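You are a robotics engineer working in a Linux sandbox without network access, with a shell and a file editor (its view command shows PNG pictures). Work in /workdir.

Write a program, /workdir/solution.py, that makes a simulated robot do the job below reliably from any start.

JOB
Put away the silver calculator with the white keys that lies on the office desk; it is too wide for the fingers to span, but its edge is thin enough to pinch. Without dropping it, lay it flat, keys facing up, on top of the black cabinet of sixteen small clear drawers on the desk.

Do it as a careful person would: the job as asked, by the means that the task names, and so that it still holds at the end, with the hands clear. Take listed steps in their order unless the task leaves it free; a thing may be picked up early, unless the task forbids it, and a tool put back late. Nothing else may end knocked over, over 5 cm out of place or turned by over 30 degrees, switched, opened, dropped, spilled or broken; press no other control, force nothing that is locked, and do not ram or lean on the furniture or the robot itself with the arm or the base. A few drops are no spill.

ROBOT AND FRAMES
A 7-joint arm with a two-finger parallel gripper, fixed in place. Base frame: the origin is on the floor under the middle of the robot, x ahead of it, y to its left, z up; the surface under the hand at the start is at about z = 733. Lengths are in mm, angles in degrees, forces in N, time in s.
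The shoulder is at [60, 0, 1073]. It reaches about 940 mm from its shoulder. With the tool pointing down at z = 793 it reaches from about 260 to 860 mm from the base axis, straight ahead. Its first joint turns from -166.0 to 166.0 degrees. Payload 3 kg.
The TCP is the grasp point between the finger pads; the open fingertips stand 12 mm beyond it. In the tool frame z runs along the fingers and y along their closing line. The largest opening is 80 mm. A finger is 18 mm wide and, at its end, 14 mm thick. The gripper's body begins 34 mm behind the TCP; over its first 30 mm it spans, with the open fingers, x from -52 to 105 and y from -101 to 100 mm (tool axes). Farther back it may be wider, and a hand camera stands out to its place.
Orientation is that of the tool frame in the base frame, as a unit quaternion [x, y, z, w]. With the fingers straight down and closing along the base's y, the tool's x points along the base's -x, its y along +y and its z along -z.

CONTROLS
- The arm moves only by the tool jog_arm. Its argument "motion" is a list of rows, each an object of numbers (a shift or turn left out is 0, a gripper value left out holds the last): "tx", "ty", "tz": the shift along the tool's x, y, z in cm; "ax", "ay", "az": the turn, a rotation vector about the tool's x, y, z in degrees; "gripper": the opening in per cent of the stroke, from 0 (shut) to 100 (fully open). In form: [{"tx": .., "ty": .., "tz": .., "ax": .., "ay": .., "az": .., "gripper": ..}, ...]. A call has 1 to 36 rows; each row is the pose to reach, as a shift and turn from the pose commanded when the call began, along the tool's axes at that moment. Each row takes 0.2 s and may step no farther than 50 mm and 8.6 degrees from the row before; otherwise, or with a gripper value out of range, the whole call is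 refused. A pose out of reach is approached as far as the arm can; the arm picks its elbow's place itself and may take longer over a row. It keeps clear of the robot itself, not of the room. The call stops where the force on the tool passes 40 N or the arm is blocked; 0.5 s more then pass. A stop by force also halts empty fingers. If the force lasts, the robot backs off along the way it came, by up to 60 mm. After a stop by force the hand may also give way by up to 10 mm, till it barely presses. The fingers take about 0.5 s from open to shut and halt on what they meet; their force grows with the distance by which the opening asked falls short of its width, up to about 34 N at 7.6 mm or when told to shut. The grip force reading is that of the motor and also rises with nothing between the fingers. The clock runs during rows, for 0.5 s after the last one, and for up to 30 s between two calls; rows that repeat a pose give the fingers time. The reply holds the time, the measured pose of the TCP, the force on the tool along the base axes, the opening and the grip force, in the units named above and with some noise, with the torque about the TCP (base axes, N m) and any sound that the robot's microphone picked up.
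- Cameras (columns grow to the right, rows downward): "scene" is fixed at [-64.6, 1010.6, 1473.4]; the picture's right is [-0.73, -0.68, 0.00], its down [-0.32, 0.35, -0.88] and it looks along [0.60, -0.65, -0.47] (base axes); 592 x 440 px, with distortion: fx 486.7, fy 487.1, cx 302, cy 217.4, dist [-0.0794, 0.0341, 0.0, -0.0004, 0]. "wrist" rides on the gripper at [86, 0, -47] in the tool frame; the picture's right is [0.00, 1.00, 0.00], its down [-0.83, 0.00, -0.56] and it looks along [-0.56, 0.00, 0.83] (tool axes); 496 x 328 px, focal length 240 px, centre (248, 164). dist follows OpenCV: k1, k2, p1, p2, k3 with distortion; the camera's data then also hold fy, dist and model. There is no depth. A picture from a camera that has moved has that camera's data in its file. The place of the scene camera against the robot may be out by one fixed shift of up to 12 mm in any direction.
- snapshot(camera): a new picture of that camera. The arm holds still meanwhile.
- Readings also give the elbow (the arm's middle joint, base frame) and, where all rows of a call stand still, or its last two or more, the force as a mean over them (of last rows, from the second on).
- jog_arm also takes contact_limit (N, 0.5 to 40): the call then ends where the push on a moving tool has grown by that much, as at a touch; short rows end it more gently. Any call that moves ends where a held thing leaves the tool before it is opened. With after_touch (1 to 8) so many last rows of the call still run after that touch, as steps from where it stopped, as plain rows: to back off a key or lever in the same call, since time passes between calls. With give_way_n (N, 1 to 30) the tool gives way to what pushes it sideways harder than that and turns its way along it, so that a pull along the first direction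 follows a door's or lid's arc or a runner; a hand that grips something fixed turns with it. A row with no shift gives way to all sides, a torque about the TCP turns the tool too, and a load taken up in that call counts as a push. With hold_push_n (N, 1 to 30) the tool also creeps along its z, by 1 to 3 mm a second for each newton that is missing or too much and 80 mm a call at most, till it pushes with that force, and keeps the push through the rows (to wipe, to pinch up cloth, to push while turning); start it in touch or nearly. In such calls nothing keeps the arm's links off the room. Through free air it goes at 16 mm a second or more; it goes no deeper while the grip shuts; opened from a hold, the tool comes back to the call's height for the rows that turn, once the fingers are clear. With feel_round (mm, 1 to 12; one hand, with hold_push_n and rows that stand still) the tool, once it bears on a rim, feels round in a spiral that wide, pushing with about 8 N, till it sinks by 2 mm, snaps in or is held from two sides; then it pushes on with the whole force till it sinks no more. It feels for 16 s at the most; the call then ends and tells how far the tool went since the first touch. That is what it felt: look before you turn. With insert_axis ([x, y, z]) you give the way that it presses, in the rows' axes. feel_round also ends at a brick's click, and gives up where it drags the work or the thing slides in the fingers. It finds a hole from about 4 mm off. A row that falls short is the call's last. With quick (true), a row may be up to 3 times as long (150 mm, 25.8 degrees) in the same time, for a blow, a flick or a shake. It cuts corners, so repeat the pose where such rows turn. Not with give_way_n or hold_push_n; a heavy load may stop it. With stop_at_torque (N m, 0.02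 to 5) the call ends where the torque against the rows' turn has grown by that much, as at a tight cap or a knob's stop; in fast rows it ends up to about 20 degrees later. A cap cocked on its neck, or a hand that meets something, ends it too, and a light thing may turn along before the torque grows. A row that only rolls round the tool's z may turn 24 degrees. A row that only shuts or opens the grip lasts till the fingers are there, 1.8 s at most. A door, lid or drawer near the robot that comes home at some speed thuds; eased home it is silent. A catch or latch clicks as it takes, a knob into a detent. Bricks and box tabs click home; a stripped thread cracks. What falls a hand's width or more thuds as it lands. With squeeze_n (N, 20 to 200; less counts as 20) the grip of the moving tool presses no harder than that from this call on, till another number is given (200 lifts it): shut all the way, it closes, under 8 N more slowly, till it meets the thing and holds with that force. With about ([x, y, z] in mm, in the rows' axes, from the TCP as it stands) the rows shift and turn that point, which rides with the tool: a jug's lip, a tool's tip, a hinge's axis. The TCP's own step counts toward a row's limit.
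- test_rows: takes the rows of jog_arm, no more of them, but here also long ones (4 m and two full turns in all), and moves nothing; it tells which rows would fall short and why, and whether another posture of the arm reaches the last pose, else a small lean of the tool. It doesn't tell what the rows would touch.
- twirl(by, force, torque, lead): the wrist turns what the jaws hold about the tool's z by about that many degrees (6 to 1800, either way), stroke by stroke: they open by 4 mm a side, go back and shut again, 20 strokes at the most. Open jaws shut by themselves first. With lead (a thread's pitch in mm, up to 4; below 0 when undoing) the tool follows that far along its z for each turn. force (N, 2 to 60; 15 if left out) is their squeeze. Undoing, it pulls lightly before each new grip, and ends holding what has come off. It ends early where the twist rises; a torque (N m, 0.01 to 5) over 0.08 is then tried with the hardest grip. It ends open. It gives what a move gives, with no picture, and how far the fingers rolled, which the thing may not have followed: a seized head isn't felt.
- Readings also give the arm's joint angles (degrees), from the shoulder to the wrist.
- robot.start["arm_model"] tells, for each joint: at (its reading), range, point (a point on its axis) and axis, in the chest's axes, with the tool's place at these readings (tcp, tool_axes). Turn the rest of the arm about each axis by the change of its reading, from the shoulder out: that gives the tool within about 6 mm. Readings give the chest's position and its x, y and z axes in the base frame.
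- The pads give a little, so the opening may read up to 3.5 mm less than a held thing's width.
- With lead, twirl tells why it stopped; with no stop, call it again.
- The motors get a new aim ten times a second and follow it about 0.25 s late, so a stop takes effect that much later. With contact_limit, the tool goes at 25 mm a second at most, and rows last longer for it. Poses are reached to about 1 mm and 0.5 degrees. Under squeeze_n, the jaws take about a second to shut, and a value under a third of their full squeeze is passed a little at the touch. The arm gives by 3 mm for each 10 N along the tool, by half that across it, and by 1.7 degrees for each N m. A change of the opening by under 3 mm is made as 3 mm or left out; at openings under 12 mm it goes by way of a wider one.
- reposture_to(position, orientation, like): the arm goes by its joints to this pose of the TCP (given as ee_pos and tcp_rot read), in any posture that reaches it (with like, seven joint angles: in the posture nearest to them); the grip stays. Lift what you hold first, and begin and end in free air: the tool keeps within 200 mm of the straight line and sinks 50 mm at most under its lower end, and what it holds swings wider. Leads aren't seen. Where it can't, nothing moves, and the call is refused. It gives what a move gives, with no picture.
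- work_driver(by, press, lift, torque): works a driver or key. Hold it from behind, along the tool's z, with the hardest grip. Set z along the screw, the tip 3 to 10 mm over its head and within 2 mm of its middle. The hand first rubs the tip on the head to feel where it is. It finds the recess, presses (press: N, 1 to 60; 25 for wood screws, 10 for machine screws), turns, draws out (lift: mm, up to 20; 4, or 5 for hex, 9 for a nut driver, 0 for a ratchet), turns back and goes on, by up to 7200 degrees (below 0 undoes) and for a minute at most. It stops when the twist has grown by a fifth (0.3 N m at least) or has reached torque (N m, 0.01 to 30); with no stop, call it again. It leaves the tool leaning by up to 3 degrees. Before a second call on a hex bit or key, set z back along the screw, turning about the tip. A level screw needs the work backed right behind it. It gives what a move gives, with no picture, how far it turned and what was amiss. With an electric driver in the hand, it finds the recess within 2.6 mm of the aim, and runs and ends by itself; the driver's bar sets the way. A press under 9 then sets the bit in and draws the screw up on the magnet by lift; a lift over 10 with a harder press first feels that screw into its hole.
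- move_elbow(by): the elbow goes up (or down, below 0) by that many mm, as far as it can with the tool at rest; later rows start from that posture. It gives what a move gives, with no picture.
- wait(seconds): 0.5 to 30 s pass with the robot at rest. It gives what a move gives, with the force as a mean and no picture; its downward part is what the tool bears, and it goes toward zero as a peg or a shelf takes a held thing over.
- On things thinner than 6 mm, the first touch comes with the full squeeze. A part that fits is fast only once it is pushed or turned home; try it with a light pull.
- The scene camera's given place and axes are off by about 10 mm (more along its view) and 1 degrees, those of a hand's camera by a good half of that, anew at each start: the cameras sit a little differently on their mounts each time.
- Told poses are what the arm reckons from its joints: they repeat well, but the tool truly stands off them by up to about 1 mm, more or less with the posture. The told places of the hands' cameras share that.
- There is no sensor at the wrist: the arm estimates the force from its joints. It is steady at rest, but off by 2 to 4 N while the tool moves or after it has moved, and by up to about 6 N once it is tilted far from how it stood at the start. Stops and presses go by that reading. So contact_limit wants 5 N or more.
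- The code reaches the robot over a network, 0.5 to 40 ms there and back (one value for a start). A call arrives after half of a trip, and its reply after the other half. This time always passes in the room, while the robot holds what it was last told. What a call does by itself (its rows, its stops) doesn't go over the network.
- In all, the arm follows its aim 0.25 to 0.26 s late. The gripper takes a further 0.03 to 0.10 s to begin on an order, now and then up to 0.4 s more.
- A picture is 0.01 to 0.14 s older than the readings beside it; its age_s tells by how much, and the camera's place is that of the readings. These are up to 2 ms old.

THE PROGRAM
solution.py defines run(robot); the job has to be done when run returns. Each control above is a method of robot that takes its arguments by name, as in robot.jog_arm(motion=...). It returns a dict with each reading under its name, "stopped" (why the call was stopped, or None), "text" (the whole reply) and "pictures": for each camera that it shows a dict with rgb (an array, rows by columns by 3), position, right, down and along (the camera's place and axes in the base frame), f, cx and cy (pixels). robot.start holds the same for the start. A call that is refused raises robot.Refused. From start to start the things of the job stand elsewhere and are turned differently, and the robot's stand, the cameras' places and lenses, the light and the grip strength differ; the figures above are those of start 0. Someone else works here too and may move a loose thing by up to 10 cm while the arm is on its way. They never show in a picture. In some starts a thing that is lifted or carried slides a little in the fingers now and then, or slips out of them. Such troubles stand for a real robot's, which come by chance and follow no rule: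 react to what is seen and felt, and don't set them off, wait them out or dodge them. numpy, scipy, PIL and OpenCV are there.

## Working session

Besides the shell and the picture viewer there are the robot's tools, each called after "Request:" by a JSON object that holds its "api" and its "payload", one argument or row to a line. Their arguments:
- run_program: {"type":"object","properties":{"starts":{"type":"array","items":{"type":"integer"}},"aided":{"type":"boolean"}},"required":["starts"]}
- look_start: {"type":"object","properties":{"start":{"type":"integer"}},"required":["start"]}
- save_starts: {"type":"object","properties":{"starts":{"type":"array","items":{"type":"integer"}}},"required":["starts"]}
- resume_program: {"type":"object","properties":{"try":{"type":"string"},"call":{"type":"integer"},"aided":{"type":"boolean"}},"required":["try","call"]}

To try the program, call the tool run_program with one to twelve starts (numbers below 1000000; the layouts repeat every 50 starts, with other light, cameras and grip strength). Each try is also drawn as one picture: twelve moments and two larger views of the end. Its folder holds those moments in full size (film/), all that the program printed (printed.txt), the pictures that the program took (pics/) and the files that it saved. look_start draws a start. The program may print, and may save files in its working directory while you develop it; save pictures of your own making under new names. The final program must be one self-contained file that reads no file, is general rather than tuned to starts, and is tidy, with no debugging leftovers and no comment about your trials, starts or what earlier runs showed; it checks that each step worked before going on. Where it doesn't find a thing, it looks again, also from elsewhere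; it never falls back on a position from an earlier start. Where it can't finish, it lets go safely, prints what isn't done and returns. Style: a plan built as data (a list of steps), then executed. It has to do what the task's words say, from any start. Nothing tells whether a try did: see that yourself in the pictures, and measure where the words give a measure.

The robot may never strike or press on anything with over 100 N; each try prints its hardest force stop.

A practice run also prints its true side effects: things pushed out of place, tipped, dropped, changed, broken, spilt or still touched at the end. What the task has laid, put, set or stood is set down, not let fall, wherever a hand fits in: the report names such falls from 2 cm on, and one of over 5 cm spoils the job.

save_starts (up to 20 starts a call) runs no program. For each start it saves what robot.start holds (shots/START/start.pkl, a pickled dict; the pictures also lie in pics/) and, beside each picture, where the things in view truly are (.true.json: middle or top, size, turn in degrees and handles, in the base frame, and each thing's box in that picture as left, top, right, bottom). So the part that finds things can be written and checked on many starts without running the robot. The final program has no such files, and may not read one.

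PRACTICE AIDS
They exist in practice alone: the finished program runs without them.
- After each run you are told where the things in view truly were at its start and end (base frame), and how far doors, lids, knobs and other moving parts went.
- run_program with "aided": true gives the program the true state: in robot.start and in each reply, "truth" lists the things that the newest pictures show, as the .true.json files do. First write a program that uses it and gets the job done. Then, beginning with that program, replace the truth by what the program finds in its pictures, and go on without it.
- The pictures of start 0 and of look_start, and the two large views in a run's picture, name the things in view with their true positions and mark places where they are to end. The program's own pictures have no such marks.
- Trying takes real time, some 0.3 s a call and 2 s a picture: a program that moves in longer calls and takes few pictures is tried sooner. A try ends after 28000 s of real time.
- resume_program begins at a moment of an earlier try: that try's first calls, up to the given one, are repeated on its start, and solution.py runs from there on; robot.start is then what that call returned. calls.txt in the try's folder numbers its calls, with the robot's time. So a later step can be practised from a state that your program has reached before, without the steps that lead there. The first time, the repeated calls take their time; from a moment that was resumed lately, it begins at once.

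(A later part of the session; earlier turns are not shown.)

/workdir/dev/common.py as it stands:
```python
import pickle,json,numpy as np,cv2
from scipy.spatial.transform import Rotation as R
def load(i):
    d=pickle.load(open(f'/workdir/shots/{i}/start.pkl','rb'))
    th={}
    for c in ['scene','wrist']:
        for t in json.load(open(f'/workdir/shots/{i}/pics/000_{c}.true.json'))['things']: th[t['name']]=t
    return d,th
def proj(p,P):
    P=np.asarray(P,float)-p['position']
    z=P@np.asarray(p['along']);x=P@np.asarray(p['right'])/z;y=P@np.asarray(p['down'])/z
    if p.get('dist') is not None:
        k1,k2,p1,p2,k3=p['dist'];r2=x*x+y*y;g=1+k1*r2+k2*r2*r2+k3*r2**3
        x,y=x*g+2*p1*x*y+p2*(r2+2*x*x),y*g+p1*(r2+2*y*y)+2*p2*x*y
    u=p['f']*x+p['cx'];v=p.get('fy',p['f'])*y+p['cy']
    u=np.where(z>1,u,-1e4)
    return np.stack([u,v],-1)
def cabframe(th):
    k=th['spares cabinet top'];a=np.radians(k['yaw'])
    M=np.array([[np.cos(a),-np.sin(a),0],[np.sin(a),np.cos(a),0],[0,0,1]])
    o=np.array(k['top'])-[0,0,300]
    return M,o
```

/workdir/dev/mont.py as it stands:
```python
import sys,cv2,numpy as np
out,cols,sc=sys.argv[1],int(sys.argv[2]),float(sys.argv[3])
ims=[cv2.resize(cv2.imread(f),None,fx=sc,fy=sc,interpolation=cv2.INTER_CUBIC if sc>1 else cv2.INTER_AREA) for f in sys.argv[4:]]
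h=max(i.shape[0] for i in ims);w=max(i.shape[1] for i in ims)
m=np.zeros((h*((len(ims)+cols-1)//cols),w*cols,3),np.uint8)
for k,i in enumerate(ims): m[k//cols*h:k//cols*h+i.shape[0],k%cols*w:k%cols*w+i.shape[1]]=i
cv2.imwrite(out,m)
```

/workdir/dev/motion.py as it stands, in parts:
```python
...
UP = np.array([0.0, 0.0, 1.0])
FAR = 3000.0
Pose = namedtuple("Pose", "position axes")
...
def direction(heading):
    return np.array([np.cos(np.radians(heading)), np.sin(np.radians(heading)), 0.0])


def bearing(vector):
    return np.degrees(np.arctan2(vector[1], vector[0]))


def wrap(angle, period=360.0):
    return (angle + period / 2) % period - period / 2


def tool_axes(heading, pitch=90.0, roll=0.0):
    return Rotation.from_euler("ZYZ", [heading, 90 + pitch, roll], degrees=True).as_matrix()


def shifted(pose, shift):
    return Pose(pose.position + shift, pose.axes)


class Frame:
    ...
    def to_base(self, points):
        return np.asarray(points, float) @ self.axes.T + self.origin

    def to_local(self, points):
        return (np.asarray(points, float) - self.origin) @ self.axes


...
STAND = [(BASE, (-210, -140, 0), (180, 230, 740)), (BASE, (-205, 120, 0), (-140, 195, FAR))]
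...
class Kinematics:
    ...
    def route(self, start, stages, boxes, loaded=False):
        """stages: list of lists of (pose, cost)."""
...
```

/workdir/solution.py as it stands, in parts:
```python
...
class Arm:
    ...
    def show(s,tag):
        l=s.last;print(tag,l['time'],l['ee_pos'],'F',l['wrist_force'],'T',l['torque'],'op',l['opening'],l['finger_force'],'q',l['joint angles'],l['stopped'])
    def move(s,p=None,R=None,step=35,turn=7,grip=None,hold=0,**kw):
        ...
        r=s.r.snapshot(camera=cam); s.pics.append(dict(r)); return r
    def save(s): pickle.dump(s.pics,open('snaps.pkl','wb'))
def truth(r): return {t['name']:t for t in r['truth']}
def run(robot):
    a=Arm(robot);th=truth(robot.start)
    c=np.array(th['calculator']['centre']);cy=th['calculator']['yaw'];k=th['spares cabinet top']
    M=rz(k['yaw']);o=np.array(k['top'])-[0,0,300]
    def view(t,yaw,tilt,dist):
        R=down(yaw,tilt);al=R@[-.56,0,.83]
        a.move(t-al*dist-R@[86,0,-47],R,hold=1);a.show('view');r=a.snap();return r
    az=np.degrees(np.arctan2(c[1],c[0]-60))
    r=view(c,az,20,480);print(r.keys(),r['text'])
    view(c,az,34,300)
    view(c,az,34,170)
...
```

```bash
cd /workdir; cat dev/motion.py > solution.py; cat >> solution.py <<'E'

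import pickle
class Arm:
    def __init__(s,robot): s.r=robot; s.last=robot.start; s.pics=[]; s.k=Kinematics(robot.start)
    @property
    def pose(s): return Pose(np.array(s.last['ee_pos'],float),Rotation.from_quat(s.last['tcp_rot']).as_matrix())
    def show(s,tag):
        l=s.last;print(tag,l['time'],l['ee_pos'],'F',l['wrist_force'],'op',l['opening'],l['finger_force'],'q',np.round(l['joint angles']).astype(int),(l['stopped'] or '')[:70])
    def jog(s,pose,step=25,turn=6,grip=None,hold=0,**kw):
        while True:
            p,R=s.pose
            d=R.T@(pose.position-p); w=Rotation.from_matrix(R.T@pose.axes).as_rotvec(degrees=True)
            n=int(max(1,np.ceil(np.linalg.norm(d)/step),np.ceil(np.linalg.norm(w)/turn)))
            rows=[]
            for k in list(range(1,n+1))+[n]*hold:
                r=dict(zip(['tx','ty','tz','ax','ay','az'],map(float,np.r_[d/10,w]*k/n)))
                if grip is not None:r['gripper']=grip/.8
                rows.append(r)
            s.last=s.r.jog_arm(motion=rows[:36],**kw)
            if n<=36 or s.last['stopped']: return s.last
    def grip(s,to,step=80):
        n=int(np.ceil(abs(to-s.last['opening'])/step))+1
        s.last=s.r.jog_arm(motion=[{'gripper':float(np.clip(g/.8,0,100))} for g in np.linspace(s.last['opening'],to,n)[1:]]+[{}])
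    def travel(s,stages,boxes,loaded=False):
        c,path=s.k.route(s.last['joint angles'],stages,boxes,loaded);print('route',c)
        assert np.isfinite(c)
        for (i,q),st in zip(path,stages):
            P=st[i][0]
            s.last=s.r.reposture_to(position=P.position.tolist(),orientation=Rotation.from_matrix(P.axes).as_quat().tolist(),like=q.tolist())
            print('  want',np.round(P.position,1),np.round(q).astype(int));s.show('  got')
        return i
    def snap(s,cam='wrist'):
        r=s.r.snapshot(camera=cam); s.pics.append((s.pose._asdict(),dict(r))); return {t['name']:t for t in r['truth']}
def run(robot):
    a=Arm(robot)
    try: job(a,robot)
    finally: pickle.dump(a.pics,open('snaps.pkl','wb'))
def job(a,robot):
    th={t['name']:t for t in robot.start['truth']};k=th['spares cabinet top'];s=Frame(np.array(k['top'])-300*UP,k['yaw'])
    B=STAND+[(s,(-FAR,-610,-FAR),(255,FAR,0)),(s,(-200,-98,0),(200,FAR,270)),(s,(-200,-80,0),(200,FAR,300)),(s,(-FAR,90,-FAR),(FAR,FAR,FAR)),(s,(-FAR,-500,0),(-220,FAR,200)),(s,(400,-90,0),(FAR,FAR,FAR)),(s,(750,-660,-FAR),(FAR,FAR,FAR))]
    def calc(th):
        c=th['calculator'];f=Frame(c['centre'],c['yaw']);print('CALC',np.round(s.to_local(f.origin)),wrap(f.yaw-s.yaw),c['tilt'],'in tool',np.round((f.origin-a.pose.position)@a.pose.axes));return f
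    def view(t,h,pitch,dist):
        R=tool_axes(h,pitch);return Pose(t-R@(np.array([-.56,0,.83])*dist+[86,0,-47]),R)
    c=calc(th);az=bearing(c.origin-a.k.shoulder)
    for h,p,d in[(0,110,480),(-70,90,230),(0,124,200),(70,90,230)]:
        a.travel([[(view(c.origin,az+h+dh,p,d),abs(dh)) for dh in(-20,0,20)]],B);c=calc(a.snap())
    a.travel([[(view(s.to_base([0,-80,190]),s.yaw+90+dh,80,d),abs(dh)) for dh in(-20,0,20) for d in(380,430)]],B);a.snap()
    a.travel([[(view(s.to_base([100,-450,0]),az+dh,115,450),abs(dh)) for dh in(-20,0,20)]],B);c=calc(a.snap())
    if s.to_local(a.k.shoulder)[0]>280: e,h=s.to_base([40,-610,0]),s.yaw+90
    else: e,h=s.to_base([255,-520,0]),s.yaw+180
    n=direction(h);stage=e+70*n
    for _ in range(3):
        turn=wrap(h-c.yaw,180)
        if abs(turn)<6 and np.linalg.norm((stage-c.origin)[:2])<15:break
        p0=c.to_base([0,34,7+12]);p1=Frame(stage+10*UP,c.yaw+turn).to_base([0,34,0])
        hs=[c.yaw+90,c.yaw-90];h0=min(hs,key=lambda x:abs(wrap(bearing(p0-a.k.shoulder)-x-turn/2+30)))
        a.grip(45);a.travel([[(Pose(p0+50*UP,tool_axes(h0)),0)]],B)
        a.jog(Pose(p0+8*UP,tool_axes(h0)),hold=1);a.show('above')
        a.jog(Pose(p0-10*UP,tool_axes(h0)),step=1.5,contact_limit=5);a.show('touch')
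        p1[2]=a.pose.position[2]
        a.jog(Pose(p1,tool_axes(h0+turn)),step=12,turn=4,hold_push_n=8);a.show('drag')
        a.jog(shifted(a.pose,90*UP));c=calc(a.snap())
    hp=min([h,h+180],key=lambda x:abs(wrap(bearing(stage-a.k.shoulder)-x+30)))
    p0=c.origin+n*75+8*UP;a.grip(80)
    a.travel([[(Pose(p0+60*UP,tool_axes(hp)),0)]],B);a.snap();a.jog(Pose(p0,tool_axes(hp)),step=12,hold=1);a.show('behind')
    p1=p0+n*((e-p0)@n+16+50+9);a.jog(Pose(p1,tool_axes(hp)),step=5,hold=1);a.show('pushed');print(p1)
    a.jog(shifted(a.pose,10*n));a.jog(shifted(a.pose,90*UP))
    a.travel([[(view(e,hp+dh,110,260),abs(dh)) for dh in(-20,0,20)]],B);c=calc(a.snap())
    R=tool_axes(h,0,90);P=Pose(c.origin-n*36,R);pre=shifted(P,-42*n)
    a.travel([[(shifted(P,180*UP),0)],[(pre,0)]],B);a.snap()
    a.jog(P,step=5,hold=1,contact_limit=10);a.show('in');print(P.position);a.snap()
    a.grip(28,15);a.grip(0,4);a.show('shut');calc(a.snap())
    a.jog(shifted(P,150*UP),step=10);a.show('lift');calc(a.snap())
    opts=list(product((-80,0,80),(0,10,15,20,25)))
    def place(x,pt):
        R=tool_axes(s.yaw+90,pt,90);up=R[:,1]*np.sign(R[2,1])
        return Pose(s.to_base([x,-80+16+50,300])-86*R[:,2]+10*up,R)
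    mid=[(Pose(s.to_base([x,-330,330]),tool_axes(s.yaw+90+dh,pt,90)),0) for x in(0,120) for dh in(-40,0,40,70) for pt in(0,25,45)]
    x,pt=opts[a.travel([mid,[(shifted(place(*o),40*UP),3*o[1]+.1*abs(o[0])) for o in opts]],B,True)];print('place',x,pt)
    calc(a.snap());a.snap('scene')
    a.jog(place(x,pt),step=3,hold=1,contact_limit=6);a.show('down');print(place(x,pt).position);calc(a.snap())
    a.grip(56,4);a.show('open');calc(a.snap())
    a.jog(shifted(a.pose,-UP*max(0,100*np.sin(np.radians(pt))-10)),step=3);a.show('lowered');calc(a.snap())
    n=direction(s.yaw+90);a.jog(shifted(a.pose,-60*n),step=8);a.show('back');c=calc(a.snap())
    a.grip(80)
    R=tool_axes(s.yaw+90,50,180);p0=c.origin-n*85+12*UP
    a.travel([[(Pose(p0+100*UP-60*n,R),0)],[(Pose(p0+60*UP,R),0)]],B);calc(a.snap())
    a.jog(Pose(p0,R),step=10,hold=1);a.show('behind')
    a.jog(Pose(p0+n*((s.origin-p0)@n-50-14),R),step=4,hold=1,contact_limit=10);a.show('pushed')
    a.jog(shifted(a.pose,-30*n+70*UP));calc(a.snap());a.snap('scene')
E
```

```text
(no output)
```

Request:
{"api": "run_program", "payload": {
  "starts": [0,1],
  "aided": true
}}

```text
start 0: the program ran to its end; ended at 85 s after 59 calls; force stops 0; side effects: none; picture: runs/005_start0/film.png
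truly, at the start (base frame, mm): calculator middle [314.0, 394.0, 743.0], turned 52.0 degrees; spares cabinet top top [610.0, 563.0, 1033.0], turned -84.0 degrees; bill lamp switch middle [181.0, 790.0, 879.0], turned to -25.0 degrees (shut -25.0, open 25.0)
truly, at the end (base frame, mm): calculator middle [611.0, 525.0, 1043.0], turned 7.0 degrees; spares cabinet top top [610.0, 563.0, 1033.0], turned -84.0 degrees; spare knob middle [569.0, 511.0, 975.0], turned -108.0 degrees; top third spares cabinet drawer middle [610.0, 515.0, 980.0], slid to 0.0 (shut 0.0, open 125.0); top second spares cabinet drawer middle [600.0, 611.0, 980.0], slid to 0.0 (shut 0.0, open 125.0); top right spares cabinet drawer middle [620.0, 418.0, 980.0], slid to 0.0 (shut 0.0, open 125.0); top left spares cabinet drawer middle [590.0, 708.0, 980.0], slid to 0.0 (shut 0.0, open 125.0); second third spares cabinet drawer middle [610.0, 515.0, 907.0], slid to 0.0 (shut 0.0, open 125.0); second second spares cabinet drawer middle [600.0, 611.0, 907.0], slid to 0.0 (shut 0.0, open 125.0); hose fitting middle [548.0, 703.0, 904.0], turned -23.0 degrees; second right spares cabinet drawer middle [620.0, 418.0, 907.0], slid to 0.0 (shut 0.0, open 125.0); second left spares cabinet drawer middle [590.0, 708.0, 907.0], slid to 0.0 (shut 0.0, open 125.0); third third spares cabinet drawer middle [610.0, 515.0, 834.0], slid to 0.0 (shut 0.0, open 125.0); third second spares cabinet drawer middle [600.0, 611.0, 834.0], slid to 0.0 (shut 0.0, open 125.0); star nozzle middle [559.0, 607.0, 825.0], turned -30.0 degrees; third right spares cabinet drawer middle [620.0, 418.0, 834.0], slid to 0.0 (shut 0.0, open 125.0)
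truly, parts that move: bill lamp switch turns from -25 (shut) to 25 (open) degrees: -25 at the start, -25 to -25 on the way, -25 at the end; top right spares cabinet drawer slides from 0 (shut) to 125 (open) mm: 0 at the start, 0 to 0 on the way, 0 at the end; top third spares cabinet drawer slides from 0 (shut) to 125 (open) mm: 0 at the start, 0 to 0 on the way, 0 at the end; second right spares cabinet drawer slides from 0 (shut) to 125 (open) mm: 0 at the start, 0 to 0 on the way, 0 at the end; second third spares cabinet drawer slides from 0 (shut) to 125 (open) mm: 0 at the start, 0 to 0 on the way, 0 at the end; top second spares cabinet drawer slides from 0 (shut) to 125 (open) mm: 0 at the start, 0 to 0 on the way, 0 at the end; third right spares cabinet drawer slides from 0 (shut) to 125 (open) mm: 0 at the start, 0 to 0 on the way, 0 at the end; third third spares cabinet drawer slides from 0 (shut) to 125 (open) mm: 0 at the start, 0 to 0 on the way, 0 at the end
[-12.8 455.2 923. ] [  90   38   38  120  -76  120 -109]
  got 44.9 [-13.2, 455.9, 923.1] F [2.5, 0.9, 3.9] op 80.1 0.1 q [  90   38   37  120  -75  120 -109] 
  want [-54.6 450.8 743. ] [ 99  67  31 100 -80 121 -99]
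  got 46.4 [-55.0, 450.4, 742.8] F [2.8, 1.6, 6.1] op 80.1 0.1 q [100  66  30 101 -79 120 -99] 
in 49.0 [-12.0, 455.3, 743.4] F [0.2, 2.4, 2.3] op 80.1 0.1 q [ 97  63  28 105 -81 117 -99] 
[-12.80278823 455.23697532 743.        ]
shut 53.6 [-12.3, 455.6, 742.9] F [0.3, 2.3, 2.2] op 16.4 24.2 q [ 97  63  28 105 -81 117 -99] 
CALC [  42. -594.   11.] 90.0 1 in tool [-0.  1. 36.]
lift 57.4 [-13.3, 455.1, 892.8] F [2.9, 1.2, 1.6] op 16.4 24.0 q [  91   42   36  118  -76  120 -107] 
CALC [  42. -596.  161.] 90.0 1 in tool [ 0.  1. 36.]
route 98.69102356361145
  want [ 281.8  528.5 1063. ] [  74   34   19   95  -75  122 -135]
  got 59.8 [280.8, 528.0, 1063.1] F [0.7, 0.3, 2.6] op 16.4 24.7 q [  74   34   19   96  -75  122 -135] 
  want [ 510.5  552.5 1083. ] [  62   21    0  110 -114   65 -133]
  got 62.6 [510.2, 552.6, 1082.4] F [1.3, 3.1, 3.5] op 16.4 24.3 q [  61   21    1  110 -114   66 -134] 
place 0 0
CALC [ -1. -64. 351.] 90.0 1 in tool [ 1.  2. 36.]
down 66.1 [510.3, 553.3, 1043.5] F [1.4, 2.4, 4.9] op 16.4 24.5 q [  61   25    1  110 -116   67 -130] 
[ 510.54781046  552.54715367 1043.        ]
CALC [ -1. -64. 312.] 90.0 1 in tool [-0.  1. 36.]
open 69.1 [510.4, 553.5, 1044.0] F [1.5, 2.4, 5.3] op 56.2 0.2 q [  61   25    1  110 -116   67 -130] 
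CALC [ -1. -64. 310.] 90.0 0 in tool [-0. -1. 36.]
lowered 69.8 [510.4, 553.5, 1044.0] F [1.4, 2.4, 5.3] op 56.2 0.1 q [  61   25    1  110 -116   67 -130] 
CALC [ -1. -64. 310.] 90.0 0 in tool [-0. -1. 36.]
back 71.9 [450.4, 546.8, 1043.8] F [3.6, 0.3, 4.8] op 56.2 0.1 q [  64   20    4  117 -112   72 -129] 
CALC [ -1. -64. 310.] 90.0 0 in tool [ 0. -1. 96.]
route 58.17645738513563
  want [ 401.8  541.8 1155. ] [ 64   4   0 110 -44  52 -98]
  got 75.5 [401.3, 542.1, 1154.9] F [-0.9, 0.6, 2.5] op 80.1 0.0 q [ 59   4   6 110 -44  52 -98] 
  want [ 461.5  548.1 1115. ] [ 62  11  -3 106 -45  46 -99]
  got 76.4 [460.7, 548.7, 1115.3] F [-0.3, -0.4, 2.4] op 80.1 0.2 q [ 56  11   3 106 -46  47 -99] 
CALC [ -1. -64. 310.] 90.0 0 in tool [ 19.   1. 110.]
behind 78.5 [461.4, 548.2, 1054.6] F [0.5, 0.9, 4.3] op 80.1 0.1 q [ 60  15  -2 109 -50  41 -93] 
pushed 83.6 [546.8, 557.1, 1055.6] F [-0.4, 0.9, 3.3] op 80.1 0.1 q [  54   24   -2   97  -46   39 -102] 
CALC [ 38.  -3. 310.] 91.0 0 in tool [ 17.  38. 121.]

start 1: the program ran to its end; ended at 93 s after 66 calls; force stops 0; side effects: none; picture: runs/005_start1/film.png
truly, at the start (base frame, mm): calculator middle [31.0, 388.0, 738.0], turned -64.0 degrees; spares cabinet top top [134.0, 880.0, 1028.0], turned -6.0 degrees
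truly, at the end (base frame, mm): calculator middle [212.0, 869.0, 1038.0], turned -92.0 degrees; spares cabinet top top [134.0, 880.0, 1028.0], turned -6.0 degrees; spare knob middle [177.0, 829.0, 971.0], turned -30.0 degrees; top third spares cabinet drawer middle [182.0, 869.0, 976.0], slid to 0.0 (shut 0.0, open 125.0); top right spares cabinet drawer middle [278.0, 859.0, 976.0], slid to 0.0 (shut 0.0, open 125.0); top second spares cabinet drawer middle [85.0, 880.0, 976.0], slid to 0.0 (shut 0.0, open 125.0); second third spares cabinet drawer middle [182.0, 869.0, 903.0], slid to 0.0 (shut 0.0, open 125.0); second right spares cabinet drawer middle [278.0, 859.0, 903.0], slid to 0.0 (shut 0.0, open 125.0); rubber foot middle [276.0, 839.0, 894.0], turned 25.0 degrees; second second spares cabinet drawer middle [85.0, 880.0, 903.0], slid to 0.0 (shut 0.0, open 125.0); top left spares cabinet drawer middle [-11.0, 890.0, 976.0], slid to 0.0 (shut 0.0, open 125.0); third third spares cabinet drawer middle [182.0, 869.0, 830.0], slid to 0.0 (shut 0.0, open 125.0); third right spares cabinet drawer middle [278.0, 859.0, 830.0], slid to 0.0 (shut 0.0, open 125.0); hose fitting middle [-15.0, 848.0, 900.0], turned 55.0 degrees; second left spares cabinet drawer middle [-11.0, 890.0, 903.0], slid to 0.0 (shut 0.0, open 125.0); third second spares cabinet drawer middle [85.0, 880.0, 830.0], slid to 0.0 (shut 0.0, open 125.0)
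truly, parts that move: bill lamp switch turns from -25 (shut) to 25 (open) degrees: -25 at the start, -25 to -25 on the way, -25 at the end; top office desk drawer slides from 0 (shut) to 525 (open) mm: 0 at the start, 0 to 0 on the way, 0 at the end; top third spares cabinet drawer slides from 0 (shut) to 125 (open) mm: 0 at the start, 0 to 0 on the way, 0 at the end; top second spares cabinet drawer slides from 0 (shut) to 125 (open) mm: 0 at the start, 0 to 0 on the way, 0 at the end; top right spares cabinet drawer slides from 0 (shut) to 125 (open) mm: 0 at the start, 0 to 0 on the way, 0 at the end; top left spares cabinet drawer slides from 0 (shut) to 125 (open) mm: 0 at the start, 0 to 0 on the way, 0 at the end; second third spares cabinet drawer slides from 0 (shut) to 125 (open) mm: 0 at the start, 0 to 0 on the way, 0 at the end; second second spares cabinet drawer slides from 0 (shut) to 125 (open) mm: 0 at the start, 0 to 0 on the way, 0 at the end
want [352.8 337.2 918. ] [  0  47  33 104  29 108 -53]
  got 49.5 [353.0, 337.6, 917.8] F [-0.8, -2.6, -1.0] op 79.9 0.1 q [  0  47  33 104  29 108 -53] 
  want [394.6 332.8 738. ] [ 13  74  19  77  25 111 -61]
  got 51.0 [394.1, 332.8, 738.2] F [0.7, -0.7, 1.7] op 79.9 0.0 q [ 12  73  20  77  25 110 -60] 
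in 53.5 [353.1, 336.8, 737.5] F [0.5, -0.8, 1.1] op 79.9 0.0 q [ 12  69  20  88  25 104 -62] 
[352.80278823 337.23697532 738.        ]
shut 58.1 [353.3, 336.8, 737.1] F [-0.6, -0.9, 0.7] op 16.3 25.4 q [ 12  69  20  87  25 104 -62] 
CALC [ 238. -517.   11.] 0.0 0 in tool [-0.  2. 37.]
lift 61.9 [351.9, 337.6, 888.3] F [-1.9, -0.9, -1.2] op 16.3 24.8 q [  9  48  24 102  31 110 -58] 
CALC [ 236. -517.  162.] 1.0 0 in tool [ 0.  2. 37.]
route 241.5728948621995
  want [ 218.8  539.3 1058. ] [ 40  20  12 117  78  96 -47]
  got 64.1 [218.4, 538.9, 1057.8] F [-0.3, -1.2, 0.7] op 16.3 25.0 q [ 40  20  12 117  78  96 -47] 
  want [ 204.   780.7 1106.8] [ 84  31  -1  80 141   1 -51]
  got 67.1 [203.7, 780.7, 1106.5] F [-0.9, -2.2, -0.2] op 16.3 25.4 q [ 85  31  -2  81 140   2 -49] 
place 80 20
CALC [ 79. -57. 367.] -90.0 20 in tool [ 0.  1. 36.]
down 70.7 [204.3, 781.0, 1067.2] F [-3.4, -2.6, 0.3] op 16.3 26.1 q [ 90  33  -9  82 148   6 -55] 
[ 204.00854374  780.74502139 1066.81065853]
CALC [ 80. -57. 328.] -90.0 21 in tool [ 0.  1. 36.]
open 73.6 [204.2, 780.7, 1067.5] F [-1.7, -1.7, 0.3] op 56.2 0.5 q [ 90  33  -9  83 149   6 -55] 
CALC [ 81. -60. 318.] -90.0 9 in tool [-0. -9. 37.]
lowered 75.9 [204.0, 780.9, 1042.7] F [-1.4, -3.2, 1.2] op 56.2 0.0 q [ 92  34 -12  84 152   9 -57] 
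CALC [ 81. -60. 310.] -90.0 0 in tool [-1.  6. 31.]
back 78.0 [198.3, 721.3, 1042.6] F [-3.2, -0.4, 0.9] op 56.2 0.0 q [ 95  24 -16 100 159  15 -65] 
CALC [ 81. -60. 310.] -90.0 0 in tool [ 0. 27. 87.]
route 172.79914086382627
  want [ 192.8  667.8 1150. ] [  54    5   25  116    4   19 -189]
  got 83.6 [192.4, 667.9, 1149.7] F [-2.1, -2.4, 1.0] op 79.9 0.1 q [  52    6   27  116    4   19 -189] 
  want [ 199.1  727.5 1110. ] [  55   19   25  105  -10   18 -179]
  got 84.7 [198.5, 727.6, 1109.6] F [-0.5, -0.7, -0.8] op 79.9 0.1 q [  54   19   27  105  -12   18 -178] 
CALC [ 81. -60. 310.] -90.0 0 in tool [ 19.   0. 109.]
behind 86.6 [198.9, 727.6, 1050.3] F [0.7, -1.1, 0.8] op 79.9 0.0 q [  56   24   24  108  -17   11 -174] 
pushed 91.5 [207.8, 808.3, 1051.1] F [-0.2, -1.2, 4.2] op 79.9 0.1 q [  62   38   22   85  -20   20 -173] 
CALC [ 79.  -3. 310.] -86.0 0 in tool [ 18.  -2. 121.]
```

View /workdir/runs/005_start1/film.png

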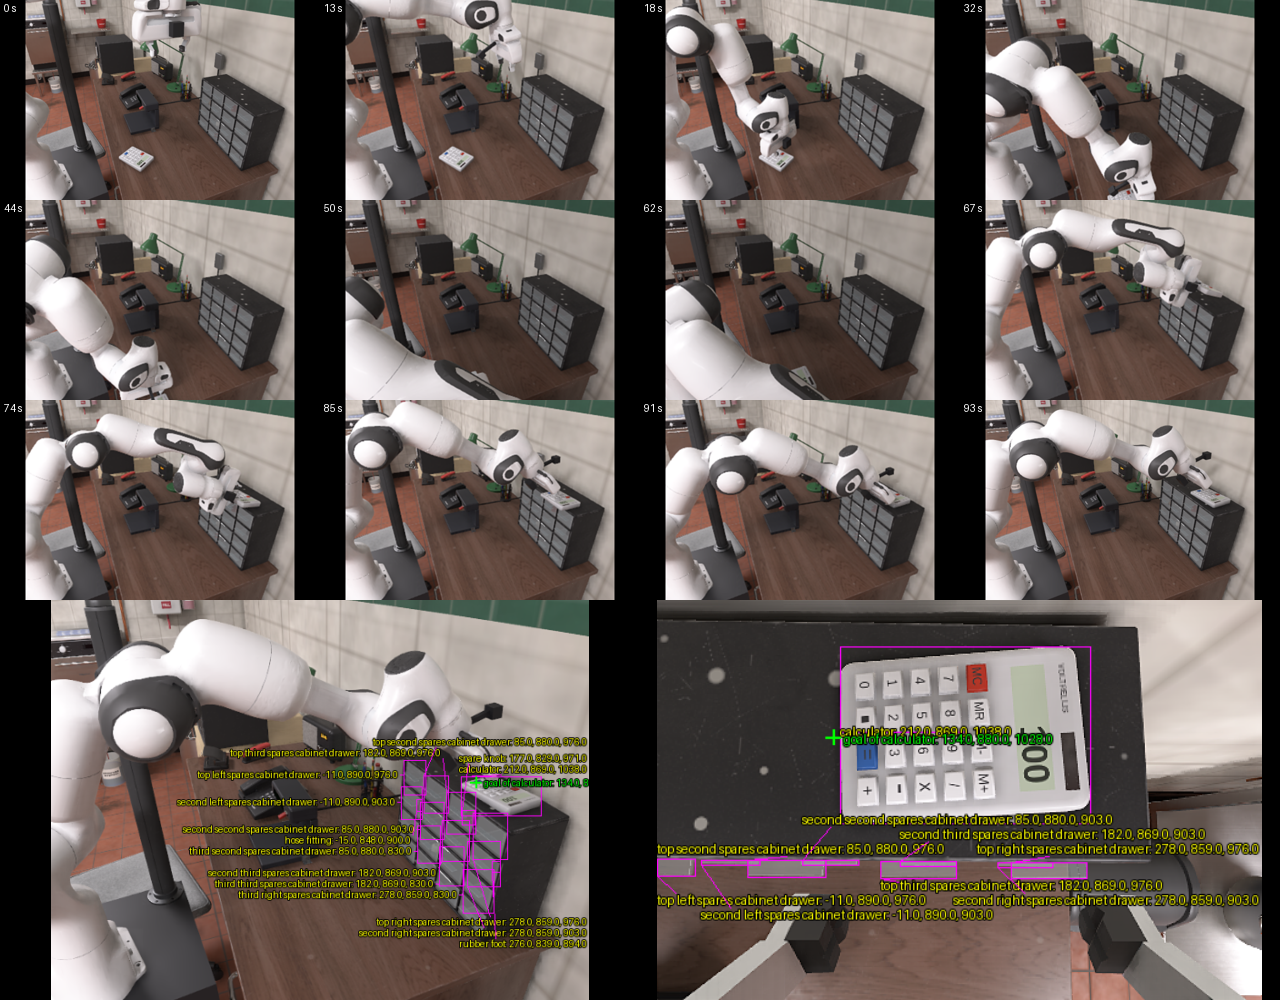

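```bash
cd /workdir; for s in 0 1; do grep -vE 'want|got|route' runs/005_start$s/printed.txt | sed -n '5,18p' | cut -c1-150; done; python3 dev/mont.py /tmp/a.png 4 0.85 $(ls runs/005_start1/pics/*wrist.png | sed -n '6,13p;15p;17p;21,22p')
```

```text
CALC [ 137. -312.   10.] 136.0 0 in tool [-43.  -1. 144.]
CALC [ 137. -312.   10.] 136.0 0 in tool [-213. -131.  294.]
above 21.1 [288.1, 415.4, 770.0] F [-0.8, 0.7, 2.4] op 45.0 0.0 q [ 49  25  10 140 -16  15 -68] 
touch 23.0 [287.6, 415.0, 763.2] F [-1.2, 1.8, 2.2] op 45.0 0.1 q [ 49  26   9 140 -17  15 -68] stopped in row 7: the force on the tool changed by as 
drag 27.5 [73.5, 500.7, 763.4] F [2.5, -2.2, 6.3] op 45.2 1.0 q [ 85  28   3 135  -4  17  -5] 
CALC [  43. -539.   10.] 91.0 0 in tool [ 36.  -2. 107.]
behind 34.9 [153.0, 471.4, 751.3] F [-1.1, 1.7, 1.1] op 80.1 0.0 q [  75   28    3  138   -6   14 -102] 
pushed 38.6 [82.0, 464.7, 750.7] F [-0.9, 0.3, 1.6] op 80.1 0.1 q [ 83  27   3 141  -7  12 -93] 
[ 82.40967647 464.46347567 751.        ]
CALC [  42. -595.   10.] 90.0 0 in tool [-41.   2. 165.]
in 49.0 [-12.0, 455.3, 743.4] F [0.2, 2.4, 2.3] op 80.1 0.1 q [ 97  63  28 105 -81 117 -99] 
[-12.80278823 455.23697532 743.        ]
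shut 53.6 [-12.3, 455.6, 742.9] F [0.3, 2.3, 2.2] op 16.4 24.2 q [ 97  63  28 105 -81 117 -99] 
CALC [  42. -594.   11.] 90.0 1 in tool [-0.  1. 36.]
CALC [ -51. -500.   10.] -58.0 0 in tool [-42.   0. 144.]
CALC [ -51. -500.   10.] -58.0 0 in tool [-141.  158.  327.]
above 19.1 [61.7, 402.5, 764.7] F [-0.2, -0.1, 0.9] op 45.1 0.1 q [ 72  21  12 152 -28   9  85] 
touch 21.4 [61.7, 403.1, 755.1] F [-0.5, -4.2, 8.5] op 45.1 0.2 q [ 73  23  10 151 -29   7  85] stopped in row 9: the force on the tool changed by as 
drag 25.5 [266.5, 378.2, 754.8] F [-2.2, -1.4, 11.0] op 44.8 0.1 q [ 32  27  20 145 -44  13  10] 
CALC [ 221. -446.   10.] -2.0 0 in tool [-39. -36. 104.]
above 30.0 [312.2, 446.4, 764.9] F [0.3, -2.1, -0.1] op 45.1 0.2 q [ 28  34  28 130 -39  24   6] 
touch 31.7 [312.4, 446.1, 759.1] F [2.3, 0.8, 1.3] op 45.1 0.1 q [ 28  34  27 130 -40  24   7] stopped in row 6: the force on the tool changed by as m
drag 33.6 [267.7, 379.1, 758.7] F [-0.3, 1.7, 7.6] op 45.1 0.0 q [ 28  27  24 144 -46  15  11] 
CALC [ 185. -517.   10.] 0.0 0 in tool [ 32.  -0. 107.]
behind 40.0 [189.7, 353.7, 746.3] F [-0.4, -1.0, 0.0] op 79.9 0.1 q [ 17  32  38 149 -75  20 -49] 
pushed 43.5 [258.6, 346.9, 745.7] F [1.1, -0.7, 1.2] op 79.9 0.0 q [ 10  33  37 146 -70  20 -63] 
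[258.92192567 346.53372712 746.        ]
CALC [ 238. -517.   10.] 0.0 0 in tool [-71.   3. 154.]
```

View /tmp/a.png

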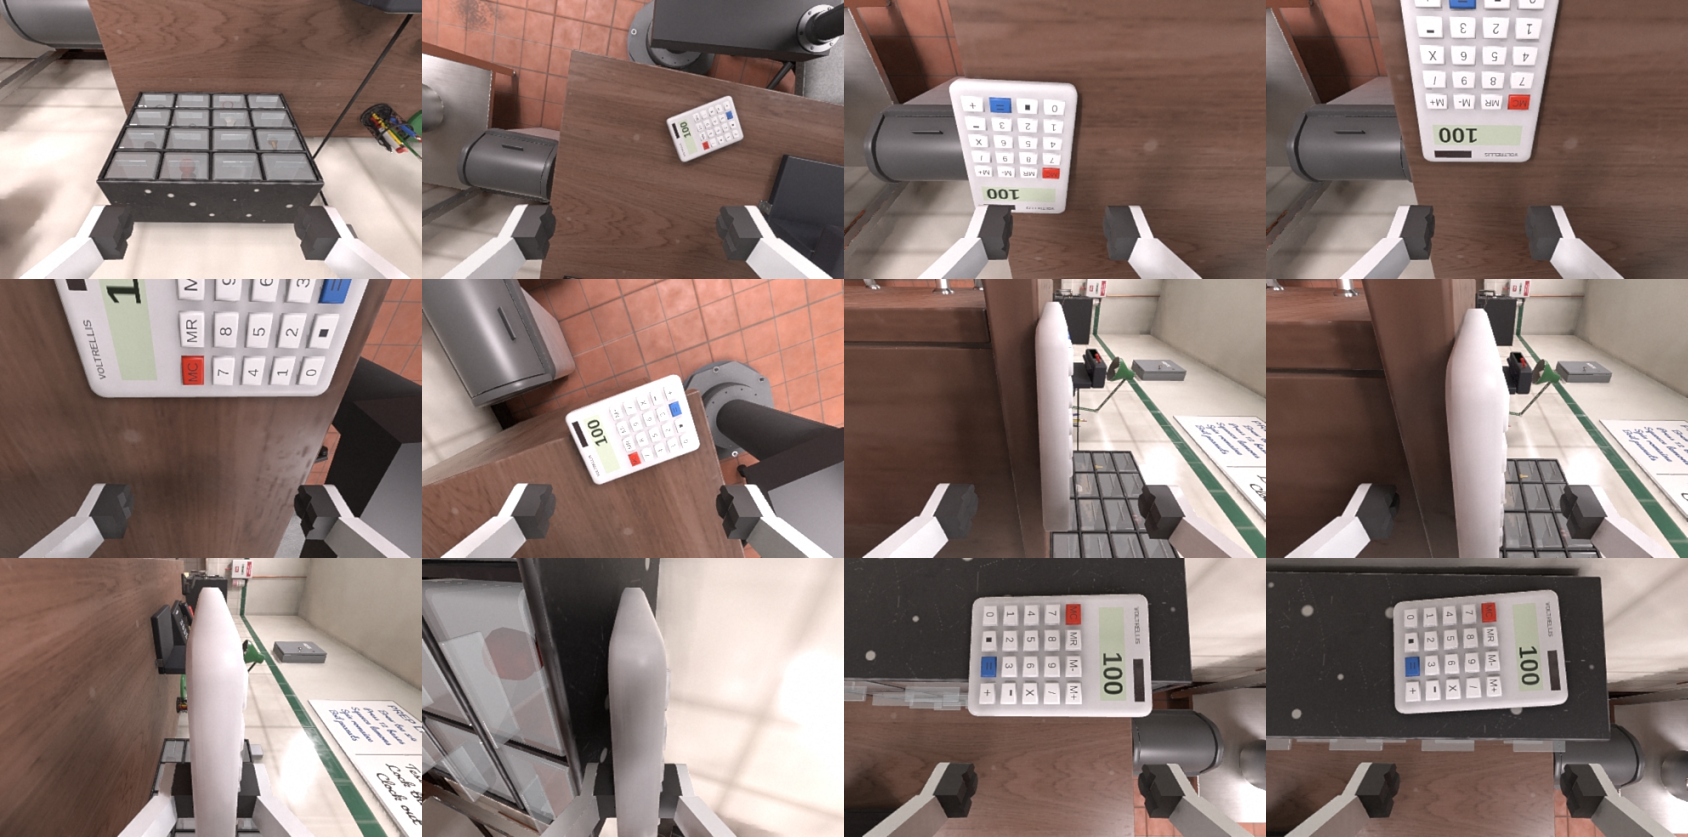

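```bash
cd /workdir; ls runs/005_start0/film runs/005_start1/film; tail -n 12 runs/005_start0/calls.txt | cut -c1-200; python3 dev/mont.py /tmp/a.png 3 0.9 $(ls runs/005_start1/film/* | sed -n '2,3p') $(ls runs/005_start0/film/* | sed -n '10,12p') $(ls runs/005_start0/pics/*wrist.png | tail -n 1)
```

```text
runs/005_start0/film:
00_0s.png
01_5s.png
02_16s.png
03_23s.png
04_35s.png
05_41s.png
06_54s.png
07_60s.png
08_69s.png
09_75s.png
10_85s.png
11_85s.png

runs/005_start1/film:
00_0s.png
01_13s.png
02_18s.png
03_32s.png
04_44s.png
05_50s.png
06_62s.png
07_67s.png
08_74s.png
09_85s.png
10_91s.png
11_93s.png
48 69.8 s snapshot
49 71.9 s jog_arm
50 71.9 s snapshot
51 73.0 s jog_arm
52 75.5 s reposture_to
53 76.4 s reposture_to
54 76.4 s snapshot
55 78.5 s jog_arm
56 83.6 s jog_arm
57 84.9 s jog_arm
58 85.0 s snapshot
59 85.0 s snapshot
```

View /tmp/a.png

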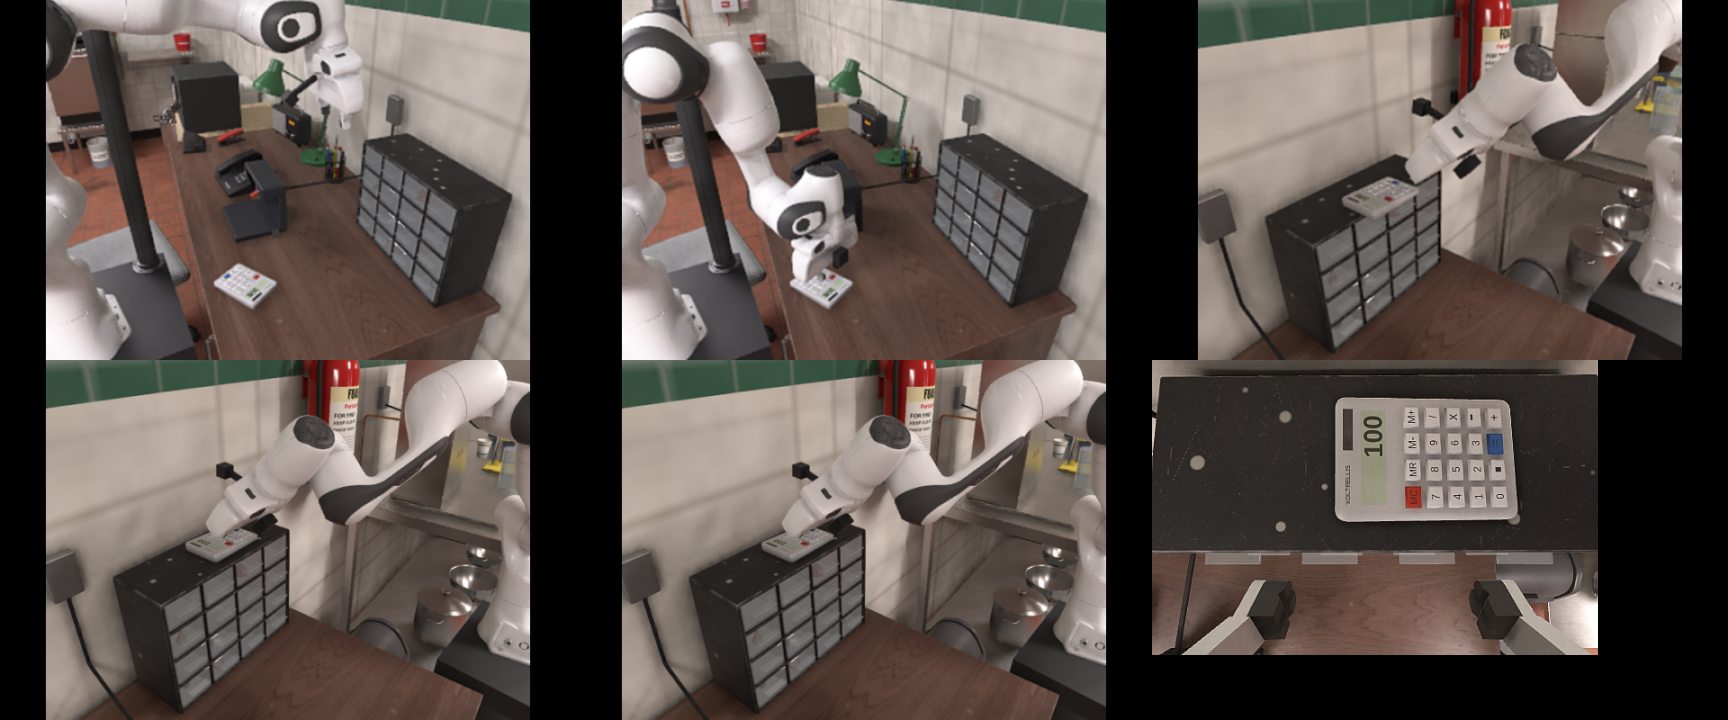

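```bash
cd /workdir; sed -n '12,20p' runs/005_start1/calls.txt; cp solution.py dev/aided1.py; python3 - <<'E'
s=open('/workdir/dev/aided1.py').read()
s=s[:s.index('def job(')]+'''def job(a,robot):
    def c():
        t=a.snap().get('calculator');print(t and (t['centre'],t['yaw'],t['tilt']))
    c()
    if a.pose.position[2]>1000:
        a.jog(shifted(a.pose,-60*UP),step=10,hold=1);c()
        for _ in range(6):
            a.jog(shifted(a.pose,14.3*direction(6)),step=4,contact_limit=10);a.show('p');c()
    else:
        R=a.pose.axes
        a.jog(Pose(np.array([61.7,402.5,765]),R),hold=1);a.show('above');c()
        a.jog(shifted(a.pose,-18*UP),step=1.5,contact_limit=5);a.show('touch');c()
        for _ in range(5):
            a.jog(Pose(a.pose.position+[41,-5,0],Frame([0,0,0],11.6).axes@a.pose.axes),step=12,turn=4,hold_push_n=8);a.show('drag');c()
'''
open('/workdir/solution.py','w').write(s)
E
```

```text
12 13.9 s snapshot
13 15.0 s jog_arm
14 17.9 s reposture_to
15 19.1 s jog_arm
16 21.4 s jog_arm
17 25.5 s jog_arm
18 26.8 s jog_arm
19 26.8 s snapshot
20 27.7 s jog_arm
```

Request:
{"api": "resume_program", "payload": {
  "try": "005_start0",
  "call": 53,
  "aided": true
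}}

```text
start 0: the program ran to its end; ended at 88 s after 15 calls; force stops 0; side effects: calculator is still touched; picture: runs/006_start0/film.png
truly, at the start (base frame, mm): calculator middle [314.0, 394.0, 743.0], turned 52.0 degrees; spares cabinet top top [610.0, 563.0, 1033.0], turned -84.0 degrees; bill lamp switch middle [181.0, 790.0, 879.0], turned to -25.0 degrees (shut -25.0, open 25.0)
truly, at the end (base frame, mm): calculator middle [612.0, 525.0, 1043.0], turned 7.0 degrees; spares cabinet top top [610.0, 563.0, 1033.0], turned -84.0 degrees; spare knob middle [569.0, 511.0, 975.0], turned -108.0 degrees; top second spares cabinet drawer middle [600.0, 611.0, 980.0], slid to 0.0 (shut 0.0, open 125.0); top third spares cabinet drawer middle [610.0, 515.0, 980.0], slid to 0.0 (shut 0.0, open 125.0); second second spares cabinet drawer middle [600.0, 611.0, 907.0], slid to 0.0 (shut 0.0, open 125.0); second third spares cabinet drawer middle [610.0, 515.0, 907.0], slid to 0.0 (shut 0.0, open 125.0); top left spares cabinet drawer middle [590.0, 708.0, 980.0], slid to 0.0 (shut 0.0, open 125.0); top right spares cabinet drawer middle [620.0, 418.0, 980.0], slid to 0.0 (shut 0.0, open 125.0); hose fitting middle [548.0, 703.0, 904.0], turned -23.0 degrees; second left spares cabinet drawer middle [590.0, 708.0, 907.0], slid to 0.0 (shut 0.0, open 125.0); second right spares cabinet drawer middle [620.0, 418.0, 907.0], slid to 0.0 (shut 0.0, open 125.0); third second spares cabinet drawer middle [600.0, 611.0, 834.0], slid to 0.0 (shut 0.0, open 125.0); third third spares cabinet drawer middle [610.0, 515.0, 834.0], slid to 0.0 (shut 0.0, open 125.0); star nozzle middle [559.0, 607.0, 825.0], turned -30.0 degrees; third left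 spares cabinet drawer middle [590.0, 708.0, 834.0], slid to 0.0 (shut 0.0, open 125.0)
truly, parts that move: bill lamp switch turns from -25 (shut) to 25 (open) degrees: -25 at the start, -25 to -25 on the way, -25 at the end; top right spares cabinet drawer slides from 0 (shut) to 125 (open) mm: 0 at the start, 0 to 0 on the way, 0 at the end; top third spares cabinet drawer slides from 0 (shut) to 125 (open) mm: 0 at the start, 0 to 0 on the way, 0 at the end; second right spares cabinet drawer slides from 0 (shut) to 125 (open) mm: 0 at the start, 0 to 0 on the way, 0 at the end; second third spares cabinet drawer slides from 0 (shut) to 125 (open) mm: 0 at the start, 0 to 0 on the way, 0 at the end; top second spares cabinet drawer slides from 0 (shut) to 125 (open) mm: 0 at the start, 0 to 0 on the way, 0 at the end; top office desk drawer slides from 0 (shut) to 525 (open) mm: 0 at the start, 0 to 0 on the way, 0 at the end; third right spares cabinet drawer slides from 0 (shut) to 125 (open) mm: 0 at the start, 0 to 0 on the way, 0 at the end
([546.0, 557.0, 1043.0], 6.0, 0)
([607.0, 524.0, 1043.0], 7.0, 0)
p 80.0 [475.5, 549.7, 1054.7] F [-1.5, 1.0, 3.0] op 80.1 0.0 q [ 59  16  -2 108 -50  40 -94] 
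([607.0, 524.0, 1043.0], 7.0, 0)
p 81.3 [489.2, 551.9, 1055.0] F [-3.0, 0.3, 3.0] op 80.1 0.1 q [ 58  18  -2 106 -49  40 -96] 
([607.0, 524.0, 1043.0], 7.0, 0)
p 82.8 [503.9, 552.9, 1055.0] F [-2.2, -0.6, 3.1] op 80.1 0.0 q [ 57  19  -2 104 -48  40 -97] 
([607.0, 524.0, 1043.0], 7.0, 0)
p 84.9 [518.5, 553.8, 1054.7] F [-1.1, 0.4, 3.3] op 80.1 0.0 q [ 56  21  -2 102 -48  39 -99] 
([607.0, 524.0, 1043.0], 7.0, 0)
p 86.2 [532.8, 555.2, 1055.3] F [-1.5, -0.5, 2.2] op 80.1 0.0 q [  55   22   -2  100  -47   39 -100] 
([607.0, 524.0, 1043.0], 7.0, 0)
p 87.6 [547.2, 557.1, 1055.2] F [-1.4, 0.1, 3.5] op 80.1 0.1 q [  54   24   -2   97  -46   39 -102] 
([612.0, 525.0, 1043.0], 7.0, 0)
```

Request:
{"api": "resume_program", "payload": {
  "try": "005_start1",
  "call": 14,
  "aided": true
}}

```text
start 1: the program ran to its end; ended at 28 s after 15 calls; force stops 0; side effects: calculator is still touched; picture: runs/007_start1/film.png
truly, at the start (base frame, mm): calculator middle [31.0, 388.0, 738.0], turned -64.0 degrees; spares cabinet top top [134.0, 880.0, 1028.0], turned -6.0 degrees
truly, at the end (base frame, mm): calculator middle [307.0, 415.0, 738.0], turned -8.0 degrees; spares cabinet top top [134.0, 880.0, 1028.0], turned -6.0 degrees; top office desk drawer middle [141.0, 518.0, 597.0], slid to 0.0 (shut 0.0, open 525.0)
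truly, parts that move: bill lamp switch turns from -25 (shut) to 25 (open) degrees: -25 at the start, -25 to -25 on the way, -25 at the end; top office desk drawer slides from 0 (shut) to 525 (open) mm: 0 at the start, 0 to 0 on the way, 0 at the end; top third spares cabinet drawer slides from 0 (shut) to 125 (open) mm: 0 at the start, 0 to 0 on the way, 0 at the end; top second spares cabinet drawer slides from 0 (shut) to 125 (open) mm: 0 at the start, 0 to 0 on the way, 0 at the end; top right spares cabinet drawer slides from 0 (shut) to 125 (open) mm: 0 at the start, 0 to 0 on the way, 0 at the end; top left spares cabinet drawer slides from 0 (shut) to 125 (open) mm: 0 at the start, 0 to 0 on the way, 0 at the end; second third spares cabinet drawer slides from 0 (shut) to 125 (open) mm: 0 at the start, 0 to 0 on the way, 0 at the end; second second spares cabinet drawer slides from 0 (shut) to 125 (open) mm: 0 at the start, 0 to 0 on the way, 0 at the end
([31.0, 388.0, 738.0], -64.0, 0)
above 19.1 [62.6, 402.7, 765.2] F [-0.3, 0.4, -1.0] op 45.1 0.1 q [ 72  21  12 152 -28   9  84] 
([115.0, 388.0, 738.0], -64.0, 0)
touch 21.5 [62.5, 402.6, 754.9] F [-0.2, -1.3, 0.8] op 45.1 0.1 q [ 74  23   9 151 -29   8  86] stopped in row 9: the force on the tool changed by as much as was aske
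([115.0, 388.0, 738.0], -64.0, 0)
drag 22.8 [102.7, 398.5, 754.9] F [-2.1, 0.1, 6.4] op 44.8 0.0 q [ 66  23  10 151 -34   8  72] 
([157.0, 394.0, 738.0], -53.0, 0)
drag 24.1 [143.8, 393.1, 754.8] F [-1.7, 1.4, 7.5] op 44.8 0.0 q [ 58  23  12 150 -38   8  58] 
([198.0, 400.0, 738.0], -42.0, 0)
drag 25.4 [185.6, 388.7, 754.9] F [0.1, -1.9, 10.2] op 44.8 0.0 q [ 49  24  14 149 -40   9  42] 
([238.0, 405.0, 738.0], -33.0, 0)
drag 26.9 [226.4, 383.3, 754.9] F [-0.4, -3.5, 10.7] op 44.8 0.0 q [ 40  25  18 147 -42  11  26] 
([273.0, 410.0, 738.0], -20.0, 0)
drag 28.2 [266.7, 379.3, 754.8] F [-2.0, 0.6, 10.6] op 44.4 0.1 q [ 32  27  21 144 -44  13  10] 
([307.0, 415.0, 738.0], -8.0, 0)
```

```bash
cd /workdir; cat > /tmp/t.py <<'E'
import sys;sys.path.insert(0,'dev')
from common import *
from motion import *
S=pickle.load(open('runs/004_start0/snaps.pkl','rb'))
r=S[2];p=r['pictures']['wrist'];c=[t for t in r['truth'] if t['name']=='calculator'][0];f=Frame(c['centre'],c['yaw'])
X,Y=np.meshgrid(np.arange(-65,65,.2),np.arange(85,-85,-.2));uv=proj(p,f.to_base(np.stack([X,Y,0*X+8],-1))).astype(np.float32)
a=cv2.remap(p['rgb'],uv[...,0],uv[...,1],cv2.INTER_CUBIC)
for g in range(-80,81,10):
    u=int((g+65)*5);v=int((85-g)*5);col=(255,0,0) if g%50==0 else (0,170,170)
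    cv2.line(a,(u,0),(u,1000),col);cv2.line(a,(0,v),(1000,v),col)
ims=[]
for i in (0,2):
    d,th=load(i);M,o=cabframe(th);p=d['pictures']['scene' if i==0 else 'wrist']
    X,Z=np.meshgrid(np.arange(-260,260,1.),np.arange(360,-65,-1.));uv=proj(p,np.stack([X,0*X-80,Z],-1)@M.T+o).astype(np.float32)
    b=cv2.remap(p['rgb'],uv[...,0],uv[...,1],cv2.INTER_CUBIC);cv2.rectangle(b,(60,60),(460,360),(0,255,0));ims.append(b)
cv2.imwrite('/tmp/a.png',np.hstack([a,np.vstack(ims)])[...,::-1])
d,th=load(11);print(th['top right spares cabinet drawer'],th['spares cabinet top'])
E
python3 /tmp/t.py
```

```text
{'name': 'top right spares cabinet drawer', 'centre': [528.0, 418.0, 969.0], 'handles': [[445.0, 410.0, 984.0]], 'moves': 'slides', 'axis': [-1.0, -0.1, 0.0], 'now': 0.0, 'shut_open': [0.0, 125.0], 'box': [320, 56, 404, 82]} {'name': 'spares cabinet top', 'top': [519.0, 564.0, 1021.0], 'size': [388.0, 148.0], 'yaw': -84.0}
```

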